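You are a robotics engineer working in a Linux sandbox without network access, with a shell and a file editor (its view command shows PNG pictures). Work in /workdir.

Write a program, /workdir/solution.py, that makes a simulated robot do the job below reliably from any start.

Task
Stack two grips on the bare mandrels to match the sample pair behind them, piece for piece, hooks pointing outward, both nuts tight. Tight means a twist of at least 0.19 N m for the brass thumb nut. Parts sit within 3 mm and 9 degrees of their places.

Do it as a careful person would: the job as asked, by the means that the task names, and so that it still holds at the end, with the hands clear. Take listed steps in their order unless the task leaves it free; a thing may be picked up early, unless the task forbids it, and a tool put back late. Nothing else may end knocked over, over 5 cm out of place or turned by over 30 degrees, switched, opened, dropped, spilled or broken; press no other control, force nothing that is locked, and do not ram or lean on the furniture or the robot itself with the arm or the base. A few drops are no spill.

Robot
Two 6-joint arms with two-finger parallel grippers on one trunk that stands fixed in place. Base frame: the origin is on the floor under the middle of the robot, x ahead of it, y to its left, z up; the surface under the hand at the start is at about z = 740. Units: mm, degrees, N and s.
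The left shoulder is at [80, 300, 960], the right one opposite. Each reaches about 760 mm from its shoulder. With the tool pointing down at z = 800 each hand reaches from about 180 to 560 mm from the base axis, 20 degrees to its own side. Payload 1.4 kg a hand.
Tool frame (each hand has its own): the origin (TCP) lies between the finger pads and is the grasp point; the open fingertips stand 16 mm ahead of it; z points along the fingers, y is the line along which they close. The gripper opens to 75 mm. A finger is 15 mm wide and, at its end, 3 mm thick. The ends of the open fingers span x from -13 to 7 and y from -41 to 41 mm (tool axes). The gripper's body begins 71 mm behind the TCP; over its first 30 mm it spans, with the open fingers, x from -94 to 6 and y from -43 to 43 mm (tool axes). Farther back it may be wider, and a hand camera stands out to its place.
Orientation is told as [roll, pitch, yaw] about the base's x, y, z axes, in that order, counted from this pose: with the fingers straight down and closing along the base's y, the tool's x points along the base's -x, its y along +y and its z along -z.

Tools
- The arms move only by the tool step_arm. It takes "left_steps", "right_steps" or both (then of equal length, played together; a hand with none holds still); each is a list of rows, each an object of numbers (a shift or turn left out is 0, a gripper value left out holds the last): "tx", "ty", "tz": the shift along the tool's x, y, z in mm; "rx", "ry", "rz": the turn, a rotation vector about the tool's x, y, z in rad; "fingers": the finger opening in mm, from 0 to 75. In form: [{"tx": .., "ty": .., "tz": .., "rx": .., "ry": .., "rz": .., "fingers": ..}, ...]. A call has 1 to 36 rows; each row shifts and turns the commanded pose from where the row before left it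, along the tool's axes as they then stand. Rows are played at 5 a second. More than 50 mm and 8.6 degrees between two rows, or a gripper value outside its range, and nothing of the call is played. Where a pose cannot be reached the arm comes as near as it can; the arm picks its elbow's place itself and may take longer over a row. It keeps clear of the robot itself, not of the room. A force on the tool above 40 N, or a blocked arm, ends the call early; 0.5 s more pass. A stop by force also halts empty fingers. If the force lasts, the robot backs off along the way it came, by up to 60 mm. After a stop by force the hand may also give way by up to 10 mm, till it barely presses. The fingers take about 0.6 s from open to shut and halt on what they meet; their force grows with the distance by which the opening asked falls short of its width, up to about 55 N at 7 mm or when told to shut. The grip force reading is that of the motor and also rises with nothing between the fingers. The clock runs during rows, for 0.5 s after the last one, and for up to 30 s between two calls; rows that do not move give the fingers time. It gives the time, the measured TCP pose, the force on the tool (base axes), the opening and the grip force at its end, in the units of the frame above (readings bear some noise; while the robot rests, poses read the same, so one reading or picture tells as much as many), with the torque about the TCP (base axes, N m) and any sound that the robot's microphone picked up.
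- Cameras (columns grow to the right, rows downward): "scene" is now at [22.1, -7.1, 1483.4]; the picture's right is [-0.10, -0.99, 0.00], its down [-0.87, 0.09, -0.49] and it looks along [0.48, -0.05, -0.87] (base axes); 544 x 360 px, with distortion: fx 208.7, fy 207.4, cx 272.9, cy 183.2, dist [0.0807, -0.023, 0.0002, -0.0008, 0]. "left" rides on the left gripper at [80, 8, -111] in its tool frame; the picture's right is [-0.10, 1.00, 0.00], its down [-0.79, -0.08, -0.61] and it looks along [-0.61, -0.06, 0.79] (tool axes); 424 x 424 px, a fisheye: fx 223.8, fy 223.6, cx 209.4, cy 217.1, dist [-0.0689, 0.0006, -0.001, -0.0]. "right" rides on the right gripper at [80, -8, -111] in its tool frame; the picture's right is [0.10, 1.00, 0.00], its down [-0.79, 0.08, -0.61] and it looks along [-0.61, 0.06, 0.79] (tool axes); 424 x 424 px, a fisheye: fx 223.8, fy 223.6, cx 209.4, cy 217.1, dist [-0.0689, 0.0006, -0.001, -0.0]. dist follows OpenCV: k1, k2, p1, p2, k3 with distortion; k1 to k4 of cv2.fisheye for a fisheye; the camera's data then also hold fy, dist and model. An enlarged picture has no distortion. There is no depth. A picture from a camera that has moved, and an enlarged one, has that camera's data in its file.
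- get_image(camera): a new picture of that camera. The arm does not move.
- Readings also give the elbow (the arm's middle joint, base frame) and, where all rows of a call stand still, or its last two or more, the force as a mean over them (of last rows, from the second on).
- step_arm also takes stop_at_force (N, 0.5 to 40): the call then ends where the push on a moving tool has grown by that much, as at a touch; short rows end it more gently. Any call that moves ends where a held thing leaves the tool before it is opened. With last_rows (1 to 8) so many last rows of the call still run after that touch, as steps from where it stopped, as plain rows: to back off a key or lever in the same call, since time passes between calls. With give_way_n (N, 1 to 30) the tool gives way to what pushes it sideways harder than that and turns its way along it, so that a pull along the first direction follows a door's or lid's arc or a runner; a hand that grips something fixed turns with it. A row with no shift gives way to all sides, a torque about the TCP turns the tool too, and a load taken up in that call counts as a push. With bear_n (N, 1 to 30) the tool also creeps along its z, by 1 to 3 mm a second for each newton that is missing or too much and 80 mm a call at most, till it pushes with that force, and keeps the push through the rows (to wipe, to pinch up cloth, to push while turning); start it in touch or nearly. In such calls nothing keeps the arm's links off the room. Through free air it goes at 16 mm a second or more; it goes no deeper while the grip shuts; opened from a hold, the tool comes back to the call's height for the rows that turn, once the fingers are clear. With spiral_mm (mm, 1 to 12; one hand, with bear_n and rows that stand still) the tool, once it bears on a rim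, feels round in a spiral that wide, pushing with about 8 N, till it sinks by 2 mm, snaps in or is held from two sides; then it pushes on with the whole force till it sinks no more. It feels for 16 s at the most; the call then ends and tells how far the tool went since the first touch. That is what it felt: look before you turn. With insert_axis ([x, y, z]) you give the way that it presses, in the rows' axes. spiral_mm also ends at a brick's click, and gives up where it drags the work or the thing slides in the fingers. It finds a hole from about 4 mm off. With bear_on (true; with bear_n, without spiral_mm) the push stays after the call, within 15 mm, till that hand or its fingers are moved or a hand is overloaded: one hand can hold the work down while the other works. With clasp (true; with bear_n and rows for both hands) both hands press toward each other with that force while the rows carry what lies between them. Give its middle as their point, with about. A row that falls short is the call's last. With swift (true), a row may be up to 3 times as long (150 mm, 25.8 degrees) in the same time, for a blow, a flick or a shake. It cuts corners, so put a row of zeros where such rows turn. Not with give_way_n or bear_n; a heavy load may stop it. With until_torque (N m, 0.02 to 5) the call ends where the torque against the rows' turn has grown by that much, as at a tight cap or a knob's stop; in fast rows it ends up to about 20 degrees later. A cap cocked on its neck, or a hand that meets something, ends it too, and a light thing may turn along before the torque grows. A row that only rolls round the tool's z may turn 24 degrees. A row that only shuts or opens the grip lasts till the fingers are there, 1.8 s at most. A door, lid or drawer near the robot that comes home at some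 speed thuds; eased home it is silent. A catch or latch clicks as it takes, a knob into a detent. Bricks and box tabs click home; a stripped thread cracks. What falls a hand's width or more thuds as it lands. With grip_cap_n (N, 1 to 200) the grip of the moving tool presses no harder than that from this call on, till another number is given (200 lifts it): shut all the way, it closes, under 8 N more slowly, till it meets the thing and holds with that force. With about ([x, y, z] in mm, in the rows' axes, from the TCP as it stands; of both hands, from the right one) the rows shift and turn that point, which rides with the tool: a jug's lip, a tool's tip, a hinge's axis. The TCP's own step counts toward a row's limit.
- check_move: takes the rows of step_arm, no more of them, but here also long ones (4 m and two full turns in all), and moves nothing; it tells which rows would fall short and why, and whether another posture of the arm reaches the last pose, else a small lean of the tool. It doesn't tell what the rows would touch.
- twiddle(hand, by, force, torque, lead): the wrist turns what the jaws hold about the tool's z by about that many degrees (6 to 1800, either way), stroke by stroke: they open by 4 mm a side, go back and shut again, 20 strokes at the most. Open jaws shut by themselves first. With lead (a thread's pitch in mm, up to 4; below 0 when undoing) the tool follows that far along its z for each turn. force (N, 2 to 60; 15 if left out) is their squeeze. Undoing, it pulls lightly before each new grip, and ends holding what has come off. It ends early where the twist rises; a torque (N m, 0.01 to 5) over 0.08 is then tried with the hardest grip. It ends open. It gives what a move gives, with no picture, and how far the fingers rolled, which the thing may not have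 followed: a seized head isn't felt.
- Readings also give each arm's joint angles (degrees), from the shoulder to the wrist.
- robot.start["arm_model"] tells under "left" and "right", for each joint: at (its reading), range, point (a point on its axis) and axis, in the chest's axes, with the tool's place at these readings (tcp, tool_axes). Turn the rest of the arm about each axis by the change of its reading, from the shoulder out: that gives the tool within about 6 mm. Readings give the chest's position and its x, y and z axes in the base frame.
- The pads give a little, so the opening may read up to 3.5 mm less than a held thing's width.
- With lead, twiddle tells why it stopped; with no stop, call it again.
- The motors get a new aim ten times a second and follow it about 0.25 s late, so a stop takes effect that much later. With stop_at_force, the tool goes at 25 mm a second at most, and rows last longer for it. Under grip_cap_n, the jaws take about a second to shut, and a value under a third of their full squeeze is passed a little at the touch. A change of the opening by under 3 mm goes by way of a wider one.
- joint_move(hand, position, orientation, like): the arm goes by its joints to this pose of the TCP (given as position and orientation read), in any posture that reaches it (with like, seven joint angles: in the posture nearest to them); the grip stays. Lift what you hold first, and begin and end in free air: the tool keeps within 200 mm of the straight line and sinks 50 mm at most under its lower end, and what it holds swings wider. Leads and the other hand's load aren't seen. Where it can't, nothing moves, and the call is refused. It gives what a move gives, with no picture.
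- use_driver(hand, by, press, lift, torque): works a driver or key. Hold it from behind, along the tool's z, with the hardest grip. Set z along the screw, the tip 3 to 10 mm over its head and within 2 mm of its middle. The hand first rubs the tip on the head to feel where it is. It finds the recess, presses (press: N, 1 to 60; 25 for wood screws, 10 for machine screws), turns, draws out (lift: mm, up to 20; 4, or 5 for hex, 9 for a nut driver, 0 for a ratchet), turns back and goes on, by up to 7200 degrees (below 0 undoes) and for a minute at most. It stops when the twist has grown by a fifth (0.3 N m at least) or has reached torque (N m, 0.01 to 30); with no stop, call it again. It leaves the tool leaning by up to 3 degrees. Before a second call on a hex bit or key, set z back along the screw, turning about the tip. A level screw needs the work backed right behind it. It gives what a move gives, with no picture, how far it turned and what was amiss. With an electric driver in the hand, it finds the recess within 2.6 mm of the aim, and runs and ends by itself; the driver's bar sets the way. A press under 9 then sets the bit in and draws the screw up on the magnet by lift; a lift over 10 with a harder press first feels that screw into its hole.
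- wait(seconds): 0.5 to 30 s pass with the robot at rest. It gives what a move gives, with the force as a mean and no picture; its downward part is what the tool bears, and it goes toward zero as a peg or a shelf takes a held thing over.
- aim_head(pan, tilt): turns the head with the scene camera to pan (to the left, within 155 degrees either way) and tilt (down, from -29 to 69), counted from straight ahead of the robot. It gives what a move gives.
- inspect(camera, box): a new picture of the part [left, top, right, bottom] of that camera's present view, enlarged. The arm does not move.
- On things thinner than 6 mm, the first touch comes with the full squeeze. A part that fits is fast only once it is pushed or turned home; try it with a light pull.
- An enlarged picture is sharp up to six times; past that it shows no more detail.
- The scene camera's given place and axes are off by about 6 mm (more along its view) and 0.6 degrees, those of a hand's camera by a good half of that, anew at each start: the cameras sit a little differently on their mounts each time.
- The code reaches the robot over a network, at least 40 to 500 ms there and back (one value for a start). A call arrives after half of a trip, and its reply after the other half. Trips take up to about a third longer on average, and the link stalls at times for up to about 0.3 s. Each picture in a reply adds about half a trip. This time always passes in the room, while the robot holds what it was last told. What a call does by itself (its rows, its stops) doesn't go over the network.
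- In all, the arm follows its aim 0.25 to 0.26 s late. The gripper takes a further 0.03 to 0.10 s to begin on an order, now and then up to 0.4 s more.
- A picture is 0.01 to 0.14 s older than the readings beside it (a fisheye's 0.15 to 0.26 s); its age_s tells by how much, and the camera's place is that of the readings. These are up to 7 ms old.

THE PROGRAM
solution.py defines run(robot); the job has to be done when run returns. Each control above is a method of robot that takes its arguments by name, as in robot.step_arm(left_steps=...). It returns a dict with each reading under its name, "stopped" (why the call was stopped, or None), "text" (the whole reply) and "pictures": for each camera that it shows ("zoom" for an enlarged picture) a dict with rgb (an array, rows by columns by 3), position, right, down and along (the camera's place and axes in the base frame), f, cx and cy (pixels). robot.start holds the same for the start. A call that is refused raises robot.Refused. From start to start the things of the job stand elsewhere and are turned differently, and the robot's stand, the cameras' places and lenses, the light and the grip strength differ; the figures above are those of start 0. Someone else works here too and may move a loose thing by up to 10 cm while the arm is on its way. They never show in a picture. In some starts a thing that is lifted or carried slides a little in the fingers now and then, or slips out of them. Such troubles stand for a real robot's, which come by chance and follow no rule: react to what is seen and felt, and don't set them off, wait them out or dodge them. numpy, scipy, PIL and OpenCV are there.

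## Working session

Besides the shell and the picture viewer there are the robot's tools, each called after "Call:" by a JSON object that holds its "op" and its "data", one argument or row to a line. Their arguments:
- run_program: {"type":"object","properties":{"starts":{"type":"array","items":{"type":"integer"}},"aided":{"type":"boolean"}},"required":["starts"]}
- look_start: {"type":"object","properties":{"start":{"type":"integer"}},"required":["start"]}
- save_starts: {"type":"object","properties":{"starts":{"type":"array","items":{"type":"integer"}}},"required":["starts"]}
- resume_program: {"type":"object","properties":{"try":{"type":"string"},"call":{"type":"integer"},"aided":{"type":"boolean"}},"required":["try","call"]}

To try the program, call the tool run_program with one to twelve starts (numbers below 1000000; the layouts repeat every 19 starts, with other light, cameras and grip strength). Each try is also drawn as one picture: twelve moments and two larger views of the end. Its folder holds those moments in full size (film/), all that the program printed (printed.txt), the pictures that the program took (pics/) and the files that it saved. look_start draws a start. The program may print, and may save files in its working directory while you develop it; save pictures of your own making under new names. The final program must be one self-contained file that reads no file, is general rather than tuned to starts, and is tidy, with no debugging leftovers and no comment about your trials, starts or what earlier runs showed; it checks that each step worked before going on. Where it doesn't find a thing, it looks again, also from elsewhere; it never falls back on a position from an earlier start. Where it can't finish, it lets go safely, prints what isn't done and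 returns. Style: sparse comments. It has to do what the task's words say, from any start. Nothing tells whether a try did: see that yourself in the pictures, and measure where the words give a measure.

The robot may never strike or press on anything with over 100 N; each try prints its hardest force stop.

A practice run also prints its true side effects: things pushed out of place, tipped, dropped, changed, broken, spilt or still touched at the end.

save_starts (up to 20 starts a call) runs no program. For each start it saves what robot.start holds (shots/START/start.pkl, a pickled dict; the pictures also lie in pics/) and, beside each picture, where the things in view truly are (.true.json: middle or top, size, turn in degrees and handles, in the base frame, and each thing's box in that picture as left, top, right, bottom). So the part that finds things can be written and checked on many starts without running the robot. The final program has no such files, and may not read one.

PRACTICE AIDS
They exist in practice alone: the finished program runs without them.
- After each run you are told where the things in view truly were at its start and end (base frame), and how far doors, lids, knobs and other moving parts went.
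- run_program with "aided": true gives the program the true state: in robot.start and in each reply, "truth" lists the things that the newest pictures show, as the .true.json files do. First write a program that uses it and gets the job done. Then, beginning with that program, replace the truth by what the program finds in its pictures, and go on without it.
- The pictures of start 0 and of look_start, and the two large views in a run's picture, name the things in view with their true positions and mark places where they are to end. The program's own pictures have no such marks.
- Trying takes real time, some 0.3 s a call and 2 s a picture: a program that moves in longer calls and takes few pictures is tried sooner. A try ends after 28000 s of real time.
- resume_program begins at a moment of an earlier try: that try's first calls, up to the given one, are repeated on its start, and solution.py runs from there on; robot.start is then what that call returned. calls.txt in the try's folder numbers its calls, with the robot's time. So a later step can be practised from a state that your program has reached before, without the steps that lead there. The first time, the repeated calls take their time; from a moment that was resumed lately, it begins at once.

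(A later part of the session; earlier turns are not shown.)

```bash
cd /workdir && cat src/j_hand.py
```

```text
class Hand:
    """An arm at work on the bench, and what it holds."""

    def __init__(self, robot, side, bench):
        self.arm, self.side, self.bench = Arm(robot, side), side, bench
        self.thing = self.H = None
        self.way_out, self.parked = [], False
        self.tips_found = {side: [] for side in SIDES}

    def balls(self):
        balls = hand_balls(self.side, round(self.arm.width if self.thing else self.arm.opening))
        return np.vstack([balls, load_balls(self.thing, self.H)]) if self.thing else balls

    def sure(self, stop):
        if stop:
            raise Trouble(f"the {self.side} arm stopped: {stop}")

    def leave(self):
        """Back out of a tight place the way that was noted on going in."""
        path = [self.arm.T]
        for T, step in zip(self.way_out[::-1], (7, 14)):
            if T[2, 3] > path[0][2, 3] - 5:
                path += between(path[-1], T, step)
        self.sure(self.arm.follow(path[1:]))
        self.way_out = []

    def travel(self, T):
        arm = self.arm
        self.leave()
        if self.parked or arm.lag > 12 or not arm.aim_known:
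            arm.jump(arm.T)
        poses = route(self.bench.room(), self.side, arm.T, T, self.balls(), self.thing is not None)
        if poses is None:
            raise Trouble(f"no free way for the {self.side} arm")
        self.parked = False
        self.sure(arm.follow(paced(poses, arm.T, 34 if self.thing else 45)))
        self.sure("it fell short" if arm.lag > 16 else None)

    def park(self):
        if not self.parked:
            self.travel(park_pose(self.side))
            self.parked = True

    def go_near(self, T):
        """Go to T, or as little nearer to or farther from the shoulder as is easy; tell whether that could be done."""
        for way in sorted(range(-100, 400, 20), key=abs):
            X = shifted(T, -way * outward(self.side, T[:3, 3]))
            if self.arm.margin(X) >= 15:
                self.travel(X)
                return True
        return False

    def get_bearings(self):
        """Look at the fixture from a few sides, to learn how the arm's readings err."""
        plate, seen = self.bench.plate[:3, 3], 0
        for aside, back, z, lean in ((0, 170, 985, 10), (-55, 110, 960, 20), (55, 110, 960, 20)):
            heading = azimuth(self.side, plate) + aside
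            if self.go_near(pose(tool_axes(heading, lean), plate * [1, 1, 0] + rot("z", heading) @ [-back, 0, z])):
                seen += self.bench.sight_fixture(self.arm)
        return seen > 0

    def holds(self):
        return self.thing is not None and self.arm.width > 6

    def sight_held(self):
        """See how the held thing sits in the fingers; give back the picture, or None if that is not plain."""
        arm, body = self.arm, self.thing.body
        if not self.holds():
            raise Trouble(f"the {self.thing.name} is not between the fingers")
        T = arm.T @ self.H
        view = arm.zoom(apply(T, body.points.mean(0) * [1, 1, 0.3]), 48 if self.thing.shape == "pommel" else 42)
        spin = 0.1 if self.thing.kind == NUT else 4
        fit = refine([view], body, T, (2, 2, 2, 1.5, 1.5, spin))
        for reach, turn in ((10, 24), (28, 60)):
            turns = [a * self.H[1, :3] for a in range(-turn, turn + 1, 12) if a]
            slid = locate(view, body, T, (reach / 2,) * 3 + (turn / 2, turn / 2, 3 * spin), reach, turns)
            if slid.merit > 1.25 * fit.merit + 1:
                fit = slid
            if fit.score > 0.36:
                break
        if fit.score < 0.26 or abs(arm.width + 1.5 - span(self.thing, inv(arm.T) @ fit.T)) > 6:
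            return None
        self.H = inv(arm.T) @ fit.T
        return view

    def find(self, thing, reach):
        if not self.bench.sight_thing(self.arm, thing, reach):
            self.bench.things.remove(thing)
            self.bench.let_downs.append(thing)
            raise Trouble(f"the {thing.name} is not where it was")

    def still_suits(self, grasp, reach):
        """Look at a grasp's thing; tell whether it lies much as it did when the grasp was chosen."""
        before, upright = grasp.pose(), grasp.thing.upright
        self.find(grasp.thing, reach)
        return grasp.thing.upright == upright and alike(before, grasp.pose(), 24, 25)

    def pick(self, grasp):
        """Lift a thing; give back False if it lies so that the grasp has to be chosen anew."""
        arm, bench, thing = self.arm, self.bench, grasp.thing
        grasp.weigh(bench.room(thing))
        arm.opening, planned = grasp.opening, grasp.pose()
        arm.failures.append(planned)
        self.travel(shifted(planned, grasp.way[1]))
        if not self.still_suits(grasp, 20) or grasp.weigh(bench.room(thing)) == NO_WAY:
            return False
        near, far = grasp.way
        self.sure(None if alike(planned, grasp.pose(), 4, 10) else arm.correct(shifted(grasp.pose(), far)))
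        self.way_out = [shifted(grasp.pose(), far)]
        self.sure(arm.correct(shifted(grasp.pose(), near), 12))
        if not self.still_suits(grasp, 6):
            return False
        G = grasp.pose()
        self.sure(arm.settle(shifted(G, near), (2, 2, 4), 2, grasp.H))
        self.way_out = [shifted(G, far), shifted(G, 1.6 * near)]
        self.sure(arm.correct(G, 4) or arm.settle(G, (1.8, 1.8, 1.5), 3, grasp.H))
        if not alike(arm.T @ grasp.H, thing.T, 4.5, 8):
            raise Trouble(f"something is in the hand's way at the {thing.name}")
        self.sure(arm.set_fingers(0, grip_cap_n=GRIP))
        self.thing, self.H = thing, inv(arm.T) @ thing.T
        self.H[1, 3] += span(thing, self.H) / 2 - apply(self.H, thing.body.points)[:, 1].max()
        bench.things.remove(thing)
        if not self.holds():
            bench.let_downs.append(thing)
        self.leave()
        if self.sight_held():
            arm.failures.pop()
        return True

    def let_go(self):
        thing, self.thing = self.thing, None
        self.arm.set_fingers(min(self.arm.width + 18, OPEN), 2)
        return thing

    def put(self, takers=()):
        """Set the held thing down on a free spot, if possible where one of the `takers` gets it."""
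        arm, bench, thing = self.arm, self.bench, self.thing
        for _ in range(3):
            _, spot = put_down(bench.room(finished=True), bench.plate, arm, thing, self.H, takers)
            if spot is None:
                raise Trouble(f"no room to put the {thing.name} down")
            before, (near, far) = self.H, spot.way
            self.travel(shifted(spot.T @ inv(footing(self.side, thing, self.H)[1]), far))
            seen = self.sight_held()
            if alike(before, self.H, 9, 9):
                break
        doubt, foot, rest = footing(self.side, thing, self.H)
        G = spot.T @ inv(foot)
        self.way_out = [shifted(G, far), shifted(G, near)]
        self.sure(arm.correct(shifted(G, near), 12))
        arm.correct(shifted(G, -3 * UP), 3)
        if not self.holds():
            raise Trouble(f"the {thing.name} is not between the fingers")
        place = arm.T @ foot
        thing.lay(at(*place[:2, 3], TABLE_Z, yaw_of(place)) @ rest, bench.fixed())
        thing.sure = seen is not None and doubt < 2
        bench.things.append(self.let_go())
        self.leave()

    def drag(self, thing, first, last, back):
        """Draw a thing along the bench with the shut fingers' tips on its top."""
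        arm, before = self.arm, thing.T
        arm.opening = 0.0
        self.travel(shifted(first, back))
        self.find(thing, 20)
        first, last = (shifted(T, (thing.T - before)[:3, 3]) for T in (first, last))
        self.way_out = [shifted(first, back)]
        self.sure(arm.correct(shifted(first, 8 * UP)) or arm.settle(shifted(first, 8 * UP), (2, 2, 4), 2))
        self.sure(arm.play(between(arm.aim, shifted(arm.aim, -18 * UP), 3)))
        self.way_out = [shifted(last, back), shifted(last, 16 * UP)]
        self.sure(arm.play(between(arm.aim, shifted(arm.aim, (last - first)[:3, 3]), 5)))
        thing.T, thing.sure = shifted(thing.T, (last - first)[:3, 3]), False
        self.leave()

    def off_tip(self, stack):
        """Where the held thing's underside is, from the mandrel's tip."""
        return (inv(stack.foot) @ self.arm.T @ self.H)[:3, 3] - TIP_Z * UP

    def over(self, stack, yaw, height, aside=(0, 0)):
        return stack.foot @ at(*aside, TIP_Z + height, yaw) @ inv(self.H)

    def sight_over(self, stack, yaw):
        """Look at the held thing and the fixture; tell whether the thing still sits well."""
        before, view = self.H, self.sight_held()
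        if view and not self.bench.sight_fixture(self.arm, view, [(self.thing.body, self.arm.T @ self.H)]):
            raise Trouble("the fixture is not seen from the hand")
        slid = np.abs(offset(before, self.H))
        return view is not None and slid.max() < 9 and self.arm.margin(self.over(stack, yaw, 4)) > 1

    def catch_tip(self, stack, yaw):
        """Get the held thing's hole onto the mandrel's tip, trying anew beside each miss."""
        arm, nut = self.arm, self.thing.kind == NUT
        guess = TipGuess(self.tips_found[stack.side], (1.2, 1.2) if nut else (3.5, 1.4))
        for _ in range(10):
            aside = guess.best()
            self.sure(arm.correct(self.over(stack, yaw, 10, aside)))
            if not self.sight_over(stack, yaw):
                break
            T = self.over(stack, yaw, 4, aside)
            self.sure(arm.correct(T, 3) or arm.settle(T, (0.6 if nut else 1.5, 0.6, 3), 5, self.H))
            self.sure(arm.correct(self.over(stack, yaw, -12, aside), 3))
            if self.off_tip(stack)[2] < -5.5:
                return True
            guess.missed(self.off_tip(stack)[:2])
        return False

    def sink(self, stack, depth, enough, wiggles=(), step=4.0):
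        """Aim the threaded thing at a depth, wiggling it where it is held up; tell whether it got deep enough."""
        arm = self.arm
        down = shifted(arm.aim, (arm.read[2, 3] - arm.aim[2, 3] - self.off_tip(stack)[2] - depth) * UP)
        self.sure(arm.play(between(arm.aim, down, step)))
        for x, yaw in wiggles:
            if self.off_tip(stack)[2] < -enough:
                break
            axis = pose(stack.foot[:3, :3], (arm.T @ self.H)[:3, 3])
            self.sure(arm.play(between(arm.aim, axis @ at(x, 0, 0, yaw) @ inv(axis) @ down, 1.5, 2)))
        return self.off_tip(stack)[2] < -enough

    def lower_onto(self, stack, yaw, depth):
        if not (self.sight_over(stack, yaw) and self.catch_tip(stack, yaw)):
            return False
        if self.thing.kind == NUT:
            return self.sink(stack, 22, 6)
        enough = min(depth - 4, 31)
        if not self.sink(stack, enough + 11, enough, [(0, 4), (0, -4), (5, 7), (-5, -7), (-9, 0), (9, 0)]):
            return False
        if enough == 31:
            self.tips_found[stack.side].append(self.off_tip(stack)[:2])
        return depth < 45 or self.sink(stack, depth + 2, enough, step=7.0)

    def thread(self, stack):
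        """Thread the held thing onto the stack; tell whether that could be done from this grasp."""
        arm, bench = self.arm, self.bench
        cost, yaw, depth = threading(bench.room(None, stack), arm, stack, self.thing, self.H)
        if cost == NO_WAY:
            return False
        stack.nut_gap = 6.0
        hover = self.over(stack, yaw, HOVER)
        self.travel(hover)
        self.way_out = [hover, hover]
        try:
            if not self.lower_onto(stack, yaw, depth):
                return False
        except Trouble:
            arm.play([arm.aim] * 2)
            if self.holds():
                raise
        thing = self.let_go()
        self.leave()
        body, T = stack.piece(stack.count)
        if bench.next_piece_gain(arm.zoom(apply(T, body.points.mean(0)), 45), stack) < 0:
            raise Trouble(f"the {thing.name} is not on its mandrel")
        stack.count += 1
        return True

    def turn_nut(self, stack, lean, first, last, step, **options):
        path = [nut_grip(stack, h, lean) for h in np.linspace(first, last, math.ceil(abs(last - first) / step) + 1)]
        return self.arm.follow(path[1:], **options)

    def take_nut(self, stack, lean, heading, grip):
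        arm = self.arm
        G = nut_grip(stack, heading, lean)
        self.sure(arm.settle(G, (1.5, 1.5, 2), 4, inv(G) @ stack.piece(-1)[1]) or arm.set_fingers(0, grip_cap_n=grip))
        if abs(arm.width - 23.5) > 3:
            raise Trouble("the nut is not between the fingers")

    def turn_back(self, stack, lean, first):
        heading = heading_of(self.arm.T)
        stack.nut_gap = max(stack.nut_gap - (first - heading) / 360, 0)
        self.sure(self.arm.set_fingers(42.0) or self.turn_nut(stack, lean, heading, first, 8))

    def stroke(self, stack, lean, first, last):
        """Turn the nut on from the first heading to the last; tell whether it seems to resist."""
        self.take_nut(stack, lean, first, 40)
        stop = self.turn_nut(stack, lean, first, last, 7, until_torque=0.35)
        resists = "torque" in (stop or "") or self.arm.torque[2] > 0.28
        self.turn_back(stack, lean, first)
        return resists

    def twist(self, stack, lean, first, last):
        """Turn the nut with the hardest grip; give back the mean twist that this takes."""
        self.take_nut(stack, lean, first, 200)
        headings, twists = np.linspace(first, max(last, first - 60), 11), []
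        for a, b in zip(headings, headings[1:]):
            self.turn_nut(stack, lean, a, b, 7)
            twists.append(self.arm.torque[2])
        self.turn_back(stack, lean, first)
        return np.mean(twists[3:])

    def screw(self, stack, lean, first, last):
        """Run the nut down stroke by stroke, till it has three times in a row withstood the hardest grip."""
        arm, middle, proofs = self.arm, (first + last) / 2, 0
        arm.opening = 42.0
        self.travel(off_nut(stack, middle, lean))
        self.bench.sight_fixture(arm)
        self.way_out = [off_nut(stack, middle, lean)]
        self.sure(arm.correct(nut_grip(stack, middle, lean)) or self.turn_nut(stack, lean, middle, first, 8))
        for _ in range(int(4000 / (first - last))):
            if proofs or self.stroke(stack, lean, first, last):
                proofs = proofs + 1 if self.twist(stack, lean, first, last) > TIGHT else 0
            if proofs == 3:
                stack.tight = True
                break
        self.sure(self.turn_nut(stack, lean, first, middle, 8))
        self.leave()
        if not stack.tight:
            raise Trouble(f"the {stack.side} nut does not get tight")
```

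```bash
cd /workdir && cat src/f_arm.py src/i_bench.py
```

```text
# -------------------------------------------------------------------- the arms

OPEN = 75.0
HAND_SHADE = 0.22       # by how much parts look darker from the hand than from the head
STICK = np.array([0.12, 0.38, 0.24, 0.25, 0.32, 0.28])      # by how many degrees a joint trails its aim
FINEST = np.array([0.05, 0.1, 0.1, 0.12, 0.12, 0.3])
# Sections of a finger: z, front and back x, inner face, outer face at the front and at the back.
FINGER = [(-32, 6.3, -48.3, 2.25, 17.2, 12.0), (-8, 6.0, -25.8, 0.5, 7.6, 5.0),
          (14.5, 7.4, -6.3, -0.1, 2.7, 0.7), (16, 5.6, -2.6, -0.05, 2.0, 2.0)]


def finger(sign):
    rings = np.array([[[f, o, z], [b, ob, z], [b, i, z], [f, i, z]] for z, f, b, i, o, ob in FINGER])
    return Solid(rings if sign > 0 else (rings * [1, -1, 1])[:, ::-1], rims=False, gap=1.0, floor=False)


FINGERS = {1: finger(1), -1: finger(-1)}
PALM = Solid([oblong(z, 55, 60) + [-39, 0, 0] for z in (-101, -62)])


def fingers_at(T, opening):
    return [(body, T @ at(y=sign * opening / 2)) for sign, body in FINGERS.items()]


def read_pose(reply, side):
    roll, pitch, yaw = reply[side + "_orientation"]
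    return pose(rot("z", yaw) @ rot("y", pitch) @ rot("x", roll) @ DOWN_TOOL, reply[side + "_position"])


def between(A, B, step, turn=6.0):
    """Poses on the straight way from A to B, without A."""
    n = max(1, math.ceil(np.linalg.norm(B[:3, 3] - A[:3, 3]) / step),
            math.ceil(angle_between(A[:3, :3], B[:3, :3]) / turn))
    w = logm(A[:3, :3].T @ B[:3, :3])
    return [pose(A[:3, :3] @ expm(w * k / n), A[:3, 3] + (B[:3, 3] - A[:3, 3]) * k / n) for k in range(1, n + 1)]


def reachable(side, T):
    """T, or the pose next to it that lies inside the arm's limits."""
    q, spare = joints_for(side, T)
    inside = np.clip(q, np.maximum(Q_LOW + 1, [-180, -180, 22, -180, -180, -180]), Q_HIGH - 1)
    if np.all(inside == q) and wrist_room(q) > 2:
        return T
    inside[[1, 3]] -= (inside[2] - q[2]) / 2
    inside[3] += min(wrist_room(inside) - 2, 0)
    return chain(side, inside)[0]


def paced(poses, start, top=45.0):
    """Some of the poses, so spaced that the hand starts and ends gently."""
    chain_of = [start] + poses
    way = np.cumsum([max(np.linalg.norm(A[:3, 3] - B[:3, 3]), 5.6 * angle_between(A[:3, :3], B[:3, :3]))
                     for A, B in zip(chain_of, poses)])
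    kept, last = [], 0.0
    for T, here, ahead in zip(poses, way, way[1:]):
        if ahead - last > min(top, 15 + 0.4 * min(last, way[-1] - here)):
            kept.append(T)
            last = here
    return kept + poses[-1:]


class Slack:
    """Kalman estimate of how the hand's true pose differs from the motors' reading.

    The state holds errors of the arm's foot, of the joints and of the tool, and a remainder that
    only holds near the posture in which it was last seen."""

    SIGMA = np.array([7, 7, 3, .7, .7, .4] + [1.5] * 6 + [1, 1, 1, .4, .4, .4] + [.8, .8, .8, .2, .2, .2])

    def __init__(self, side):
        self.side, self.foot = side, at(60, 300 * SIDES[side], 960)
        self.x, self.P, self.q = np.zeros(24), np.diag(self.SIGMA ** 2), np.zeros(6)

    def fade(self, q):
        return np.r_[np.ones(18), np.full(6, math.exp(-np.linalg.norm(q - self.q) / 60))]

    def model(self, q, x):
        return moved(self.foot, x[:6]) @ inv(self.foot) @ moved(chain(self.side, q + x[6:12])[0], x[12:18] + x[18:])

    def true(self, T):
        q = joints_for(self.side, T)[0]
        return self.model(q, self.x * self.fade(q)) @ inv(chain(self.side, q)[0]) @ T

    def reading(self, T, rounds=3):
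        X = T
        for _ in range(rounds):
            X = X @ inv(self.true(X)) @ T
        return pose(squared(X[:3, :3]), X[:3, 3])

    def predict(self, read, seen):
        """The state at this posture, and where a thing seen from the tool lies, with its derivative."""
        q = joints_for(self.side, read)[0]
        fade = self.fade(q)
        x, P = self.x * fade, self.P * np.outer(fade, fade) + np.diag(self.SIGMA ** 2 * (1 - fade ** 2))
        T = self.model(q, x) @ seen
        H = np.stack([offset(T, self.model(q, x + 0.01 * e) @ seen) / 0.01 for e in np.eye(24)], 1)
        return q, x, P, T, H

    def spread(self, read, seen):
        _, _, P, _, H = self.predict(read, seen)
        return np.sqrt(np.diag(H @ P @ H.T))

    def learn(self, read, seen, known, noise):
        self.q, x, P, T, H = self.predict(read, seen)
        gain = P @ H.T @ np.linalg.inv(H @ P @ H.T + noise)
        self.x, self.P = x + gain @ offset(T, known), P - gain @ H @ P


class Arm:
    def __init__(self, robot, side):
        self.robot, self.side, self.slack = robot, side, Slack(side)
        self.take(robot.start)
        self.aim, self.aim_known = self.read, False
        self.opening = OPEN
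        start = robot.start["pictures"][side]
        self.lens, self.given_mount = Lens(start), inv(self.read) @ camera_pose(start)
        self.mount_fix = np.eye(4)
        self.failures = []

    def take(self, reply):
        self.read = read_pose(reply, self.side)
        self.joints = [float(a) for a in reply[self.side + "_joint angles"]]
        self.width = reply[self.side + "_grip_width"]
        self.force = np.array(reply[self.side + "_wrist_force"])
        self.torque = np.array(reply[self.side + "_wrist_torque"])
        return reply

    @property
    def T(self):
        return self.slack.true(self.read)

    @property
    def lag(self):
        return np.linalg.norm(self.read[:3, 3] - self.aim[:3, 3])

    def margin(self, T):
        return reach_margin(self.side, self.slack.reading(T, 1))

    def play(self, aims, **options):
        """Send the commanded pose through `aims`; tell why the call ended early, if it did."""
        rows = []
        for goal in aims:
            for T in between(self.aim, reachable(self.side, goal), 48.0, 8.3):
                D = inv(self.aim) @ T
                shift, turn = D[:3, 3].round(1), logm(D[:3, :3]).round(3)       # as finely as the robot takes them
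                self.aim = self.aim @ pose(expm(turn), shift)
                values = [*shift, *turn, self.opening]
                rows.append(dict(zip(("tx", "ty", "tz", "rx", "ry", "rz", "fingers"), map(float, values))))
        for k in range(0, len(rows), 36):
            reply = self.take(self.robot.step_arm(**{self.side + "_steps": rows[k:k + 36]}, **options))
            if reply["stopped"]:
                self.aim, self.aim_known = self.read, False
                return reply["stopped"]
        return None

    def follow(self, path, **options):
        return self.play([self.slack.reading(T) for T in path], **options)

    def correct(self, T, step=6.0):
        """Go straight to T, aiming each joint that has to move so far ahead as its friction takes."""
        path = [joints_for(self.side, X)[0] for X in between(self.read, self.slack.reading(T), step)]
        now, aim = (joints_for(self.side, X)[0] for X in (self.read, self.aim))
        way = np.sign(path[-1] - now)
        lead = way * np.clip(way * (aim - now), STICK, STICK + 0.3)
        lead = np.where(np.abs(path[-1] - now) > FINEST, lead, aim - path[-1])
        return self.play([chain(self.side, q + lead)[0] for q in path]) or ("it fell short" if self.lag > 25 else None)

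    def settle(self, T, tolerance, tries, H=np.eye(4)):
        """Correct the hand's pose till the frame H on it is within `tolerance`, in its own axes, of its place."""
        for _ in range(tries):
            if np.all(np.abs(offset(T @ H, self.T @ H)) <= [*tolerance, 1.5, 1.5, 1.5]):
                break
            stop = self.correct(T)
            if stop:
                return stop
        return None

    def jump(self, T):
        self.aim = self.slack.reading(T)
        angles = Rotation.from_matrix(self.aim[:3, :3] @ DOWN_TOOL).as_euler("xyz", degrees=True)
        reply = self.robot.joint_move(hand=self.side, position=self.aim[:3, 3].tolist(), orientation=angles.tolist(),
                                      like=self.joints)
        self.aim_known = not self.take(reply)["stopped"]

    def set_fingers(self, opening, rows=1, **options):
        self.opening = opening
        return self.play([self.aim] * rows, **options)

    def view_of(self, pic):
        view = View(pic)
        view.C, view.shade = self.T @ self.mount_fix @ inv(self.read) @ view.C, HAND_SHADE
        return view.behind(fingers_at(self.T, self.width) + [(PALM, self.T)])

    def wide(self):
        return self.view_of(picture(self.robot, self.side))

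    def zoom(self, point, radius):
        d = apply(inv(self.T @ self.mount_fix @ self.given_mount), point)
        half = int(np.clip(self.lens.fx * math.atan2(radius, np.linalg.norm(d)), 30, 150))
        u, v = np.clip(self.lens.project(d), half, [self.lens.w - half, self.lens.h - half]).astype(int).tolist()
        return self.view_of(picture(self.robot, self.side, [u - half, v - half, u + half, v + half]))

    def learn(self, fit, known, sigma):
        """Use a fitted thing whose pose is known to within `sigma`, in base axes; give back its pose thereafter."""
        seen, axes = inv(self.T) @ fit.T, np.kron(np.eye(2), known[:3, :3])
        noise = np.linalg.inv(fit.info / 9 + 1e-6 * np.eye(6)) + axes.T @ np.diag(np.square(sigma)) @ axes
        self.slack.learn(self.read, seen, known, noise)
        return self.T @ seen

    def find_fingers(self):
        """Learn where the camera truly sits from a picture of the open fingers."""
        view = self.zoom(apply(self.T, [0, 0, 3]), 58)
        view.screens = []
        body, T = Group(fingers_at(np.eye(4), OPEN)), self.T
        ray = unit(T[:3, 3] - view.C[:3, 3])
        fits = [refine([view], body, search(view, body, [shifted(T, d * ray)], 40, 1, 1)[0],
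                       [4, 4, 4, .3, .3, .3], (3, 3, 2, 1.5, 1), T) for d in range(-15, 16, 3)]
        best = max(fits, key=lambda f: f.score)
        if best.score > 0.4:
            self.mount_fix = inv(best.T) @ T @ self.mount_fix
        return best.score > 0.4


# ------------------------------------------------------------------- the job

GRIP = 25.0
TIGHT = 0.38        # N m as read: the twist asked for, the joints' friction and a margin


class Trouble(Exception):
    pass


def park_pose(side):
    return round_about(side, 100 * SIDES[side], 320, 980, 10)


class Bench:
    """What is known of the things on the bench, and the looking that tells it."""

    def __init__(self, robot):
        self.robot = robot
        self.plate = self.sample = self.scene = None
        self.stacks, self.samples, self.things, self.let_downs = [], [], [], []

    def fixed(self, without=None, finished=False):
        """The fixture and the sample with all that is or will be on them, but for one mandrel."""
        items = [(body, self.plate @ T) for body, T in fixture_members()[1:]] + [(PLATE, self.sample)]
        items += [piece for stack in self.stacks + self.samples for piece in stack.pieces(finished)]
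        return [(body, T) for body, T in items if not without or np.linalg.norm((T - without.foot)[:2, 3]) > 5]

    def loose(self, without=None):
        return [(t.body, t.T) for t in self.things if t is not without]

    def room(self, thing=None, stack=None, finished=False):
        return Room(self.fixed(stack, finished) + self.loose(thing))

    def wanted(self):
        return [kind for stack in self.stacks for kind in stack.wanted]

    def missing(self):
        return collections.Counter(self.wanted()) - collections.Counter(t.kind for t in self.things)

    def lacks(self, stack):
        return any(kind in self.missing() for kind in stack.wanted[:1])

    def close_up(self, point, focal):
        lens = self.scene.lens
        half = np.array([lens.w, lens.h]) / 2 * lens.fx / focal
        middle = np.clip(self.scene.pixels(np.array(point, float)), half, [lens.w, lens.h] - half)
        box = np.r_[middle - half, middle + half].astype(int).tolist()
        return View(picture(self.robot, "scene", box))

    def find_plates(self, pan, tilt):
        self.robot.aim_head(pan=pan, tilt=tilt)
        self.scene = View(picture(self.robot, "scene"))
        rough = find_labels(self.scene)
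        if rough is None:
            return False
        plate = fit_plate(self.close_up(apply(rough[0], [-10, 0, 60]), 1300), fixture_members(), rough[:1])
        if plate is None:
            return False
        view = self.close_up(apply(rough[1], [-10, 0, 65]), 1400)
        sample = fit_plate(view, fixture_members()[:2], [rough[1], plate @ at(x=(inv(plate) @ rough[1])[0, 3])])
        if sample is None:
            return False
        readings = {side: read_stack(view, sample @ at(y=s * MANDREL_Y)) for side, s in SIDES.items()}
        self.plate, self.sample = plate, sample
        self.samples = [Stack(sample, side, kinds, len(kinds)) for side, (kinds, _) in readings.items()]
        self.stacks = [Stack(plate, side, kinds) for side, (kinds, _) in readings.items()]
        return all(cost < 7 for _, cost in readings.values())

    def doubted(self, sightings, least):
        """The sightings on the bench that keep the least merit when marked down where a part was sought in vain."""
        for guess in itertools.chain(*sightings):
            sought = [t.kind for t in self.let_downs if t.near(guess, 20)]
            guess.merit -= 10 * len(sought) + 6 * (guess.kind in sought)
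        ranked = (sorted(guesses, key=lambda t: -t.merit) for guesses in sightings)
        return [g for g in ranked if g[0].merit > least and abs(g[0].middle[1] - self.plate[1, 3]) < BENCH_HALF]

    def survey(self, fallen):
        """Find the loose parts anew with the head's camera, but for those that are hidden; give back its views."""
        fixed, known = self.fixed(), self.things
        scene = self.scene.behind(fixed, 4)
        hidden = [t for t in known if scene.visible(apply(inv(scene.C) @ t.T, t.body.points)).mean() < 0.8]
        views = [self.close_up([x, self.plate[1, 3] + y, TABLE_Z + 10], 900) for x in (375, 650) for y in (-390, 0, 390)]
        sightings = self.doubted([g for view in views for g in find_things(view, fixed, KINDS, fallen)], 20)
        self.things = sort_out(sightings + [[Thing(t.kind, t.T, 100)] for t in hidden], self.wanted())
        for k, thing in enumerate(self.things):
            thing.sure = not fallen
            same = (t for t in known if t.kind == thing.kind and t.upright == thing.upright and t.near(thing, 10))
            self.things[k] = next(same, thing)
        return views

    def look_for_missing(self, views):
        """Go through the views till all parts are plainly seen; failing that, try the mandrels, then weak signs."""
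        found, gains = [], collections.Counter()
        for view in views if self.missing() else ():
            found += self.doubted(find_things(view, self.fixed() + self.loose(), list(self.missing()), True, True), 8)
            if self.take_up(found, 24):
                return
            gains.update({s: self.next_piece_gain(view, s) for s in self.stacks if self.lacks(s)})
        for stack, gain in gains.most_common():
            stack.count += int(gain > 10 and self.lacks(stack))
        self.take_up(found, 8)

    def take_up(self, sightings, least):
        for guess in sorted(itertools.chain(*sightings), key=lambda t: -t.merit):
            if guess.merit > least and guess.kind in self.missing() and not any(guess.near(t, 12) for t in self.things):
                self.things.append(guess)
        return not self.missing()

    def with_pieces(self, *more):
        """The fixture and what is on its mandrels as one body."""
        pieces = [piece for stack in self.stacks for piece in stack.pieces()] + list(more)
        return Group(fixture_members() + [(body, inv(self.plate) @ T) for body, T in pieces])

    def sight_fixture(self, arm, close=None, held=()):
        """Correct an arm's idea of its own pose from a look at the fixture."""
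        body = self.with_pieces()
        views = [v.behind(self.loose() + list(held), 2) for v in (arm.wide(), close) if v]
        T = self.plate
        if arm.slack.spread(arm.read, inv(arm.T) @ T)[:3].max() > 4:
            starts = search(views[0], body, [T @ at(yaw=a) for a in (-6, -3, 0, 3, 6)], 36, 2, 4)
            T = max((refine(views[:1], body, X, (15, 15, 15, 4, 4, 4), (6, 5, 4, 3, 2, 1)) for X in starts),
                    key=lambda f: f.merit).T
        else:
            T = refine(views[:1], body, T, (4, 4, 4, 1, 1, 1), (4, 3, 2, 1.5, 1)).T
        fit = refine(views, body, T, (4, 4, 4, 1, 1, 1), (4, 3, 2, 1.5, 1, 1))
        if fit.score > 0.3:
            arm.learn(fit, self.plate, (0.1, 0.1, 0.1, 0.03, 0.03, 0.03))
        return fit.score > 0.3

    def sight_thing(self, arm, thing, reach):
        """Bring a thing's pose, and the arm's idea of its own, up to date from the hand's camera."""
        spread, first_look = arm.slack.spread(arm.read, inv(arm.T) @ at(*thing.middle)), reach > 8
        view = arm.zoom(thing.middle, 32 + reach).behind(self.fixed() + self.loose(thing))
        turns = [thing.T[2, :3] * a for a in (-12, -6, 6, 12) if thing.kind != NUT or not thing.upright]
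        tilt = 1 if thing.upright else 6
        fit = locate(view, thing.body, thing.T, (8, 8, 3, tilt, tilt, 10 if turns else 0.1), reach, turns)
        if first_look and (fit.score < 0.4 or not thing.sure):
            fit = self.any_rest(view, thing, fit)
            tint = face_tint(view, thing.shape, fit.T)
            if fit.score < 0.33 and misfit(tint, TINTS[thing.tint], view.shade) > 9:
                return False
        if fit.score < 0.29:
            return False
        before, thing.sure = thing.T, True
        if alike(fit.T, thing.lay(fit.T, self.fixed()).T, 4 + 3 * spread[2], 4):
            miss = np.linalg.norm((fit.T - before)[:2, 3])
            loose = 4 if first_look and tilt == 1 and miss < 2.5 * math.hypot(4, spread[:2].max()) else 100
            known = shifted(thing.T, (before - thing.T)[:3, 3] * [1, 1, 0] * (loose == 4))
            level = (0.2, 0.1, 0.1) if thing.upright else (1, 100, 100)
            thing.lay(arm.learn(fit, known, (loose, loose, *level, 100)), self.fixed())
        return True

    def any_rest(self, view, thing, fit):
        """The given fit, or a clearly better one of the thing standing or lying anyhow."""
        small = view.shrunk(min(1.4 / view.scale(thing.middle), 1))
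        for fallen in (False, True):
            rough = fits_near(small, small.pixels(thing.middle), thing.shape, self.fixed(), fallen)
            for start in sorted(rough, key=lambda f: -f.merit)[:3]:
                other = refine([view], thing.body, start.T, (8, 8, 3, 6, 6, 10) if fallen else (8, 8, 3, 1, 1, 10))
                if other.merit > max(fit.merit, 0) * (1.2 if fallen and tilt_of(fit.T) < 9 else 1.05):
                    fit = other
        return fit

    def next_piece_gain(self, view, stack):
        """How much better a view is explained with a stack's next piece on its mandrel than without."""
        views, sigma = [view.behind(self.loose())], (2.5, 2.5, 2.5, 0.3, 0.3, 0.3)
        on, off = (refine(views, group, self.plate, sigma, (6, 4, 3, 2, 1.3, 1))
                   for group in (self.with_pieces(stack.piece(stack.count)), self.with_pieces()))
        return on.merit - off.merit

    def looks_right(self, stack):
        view = self.close_up(apply(self.plate, [-10, 0, 65]), 1400)
        return read_stack(view, self.plate @ at(y=SIDES[stack.side] * MANDREL_Y))[0] == stack.kinds
```

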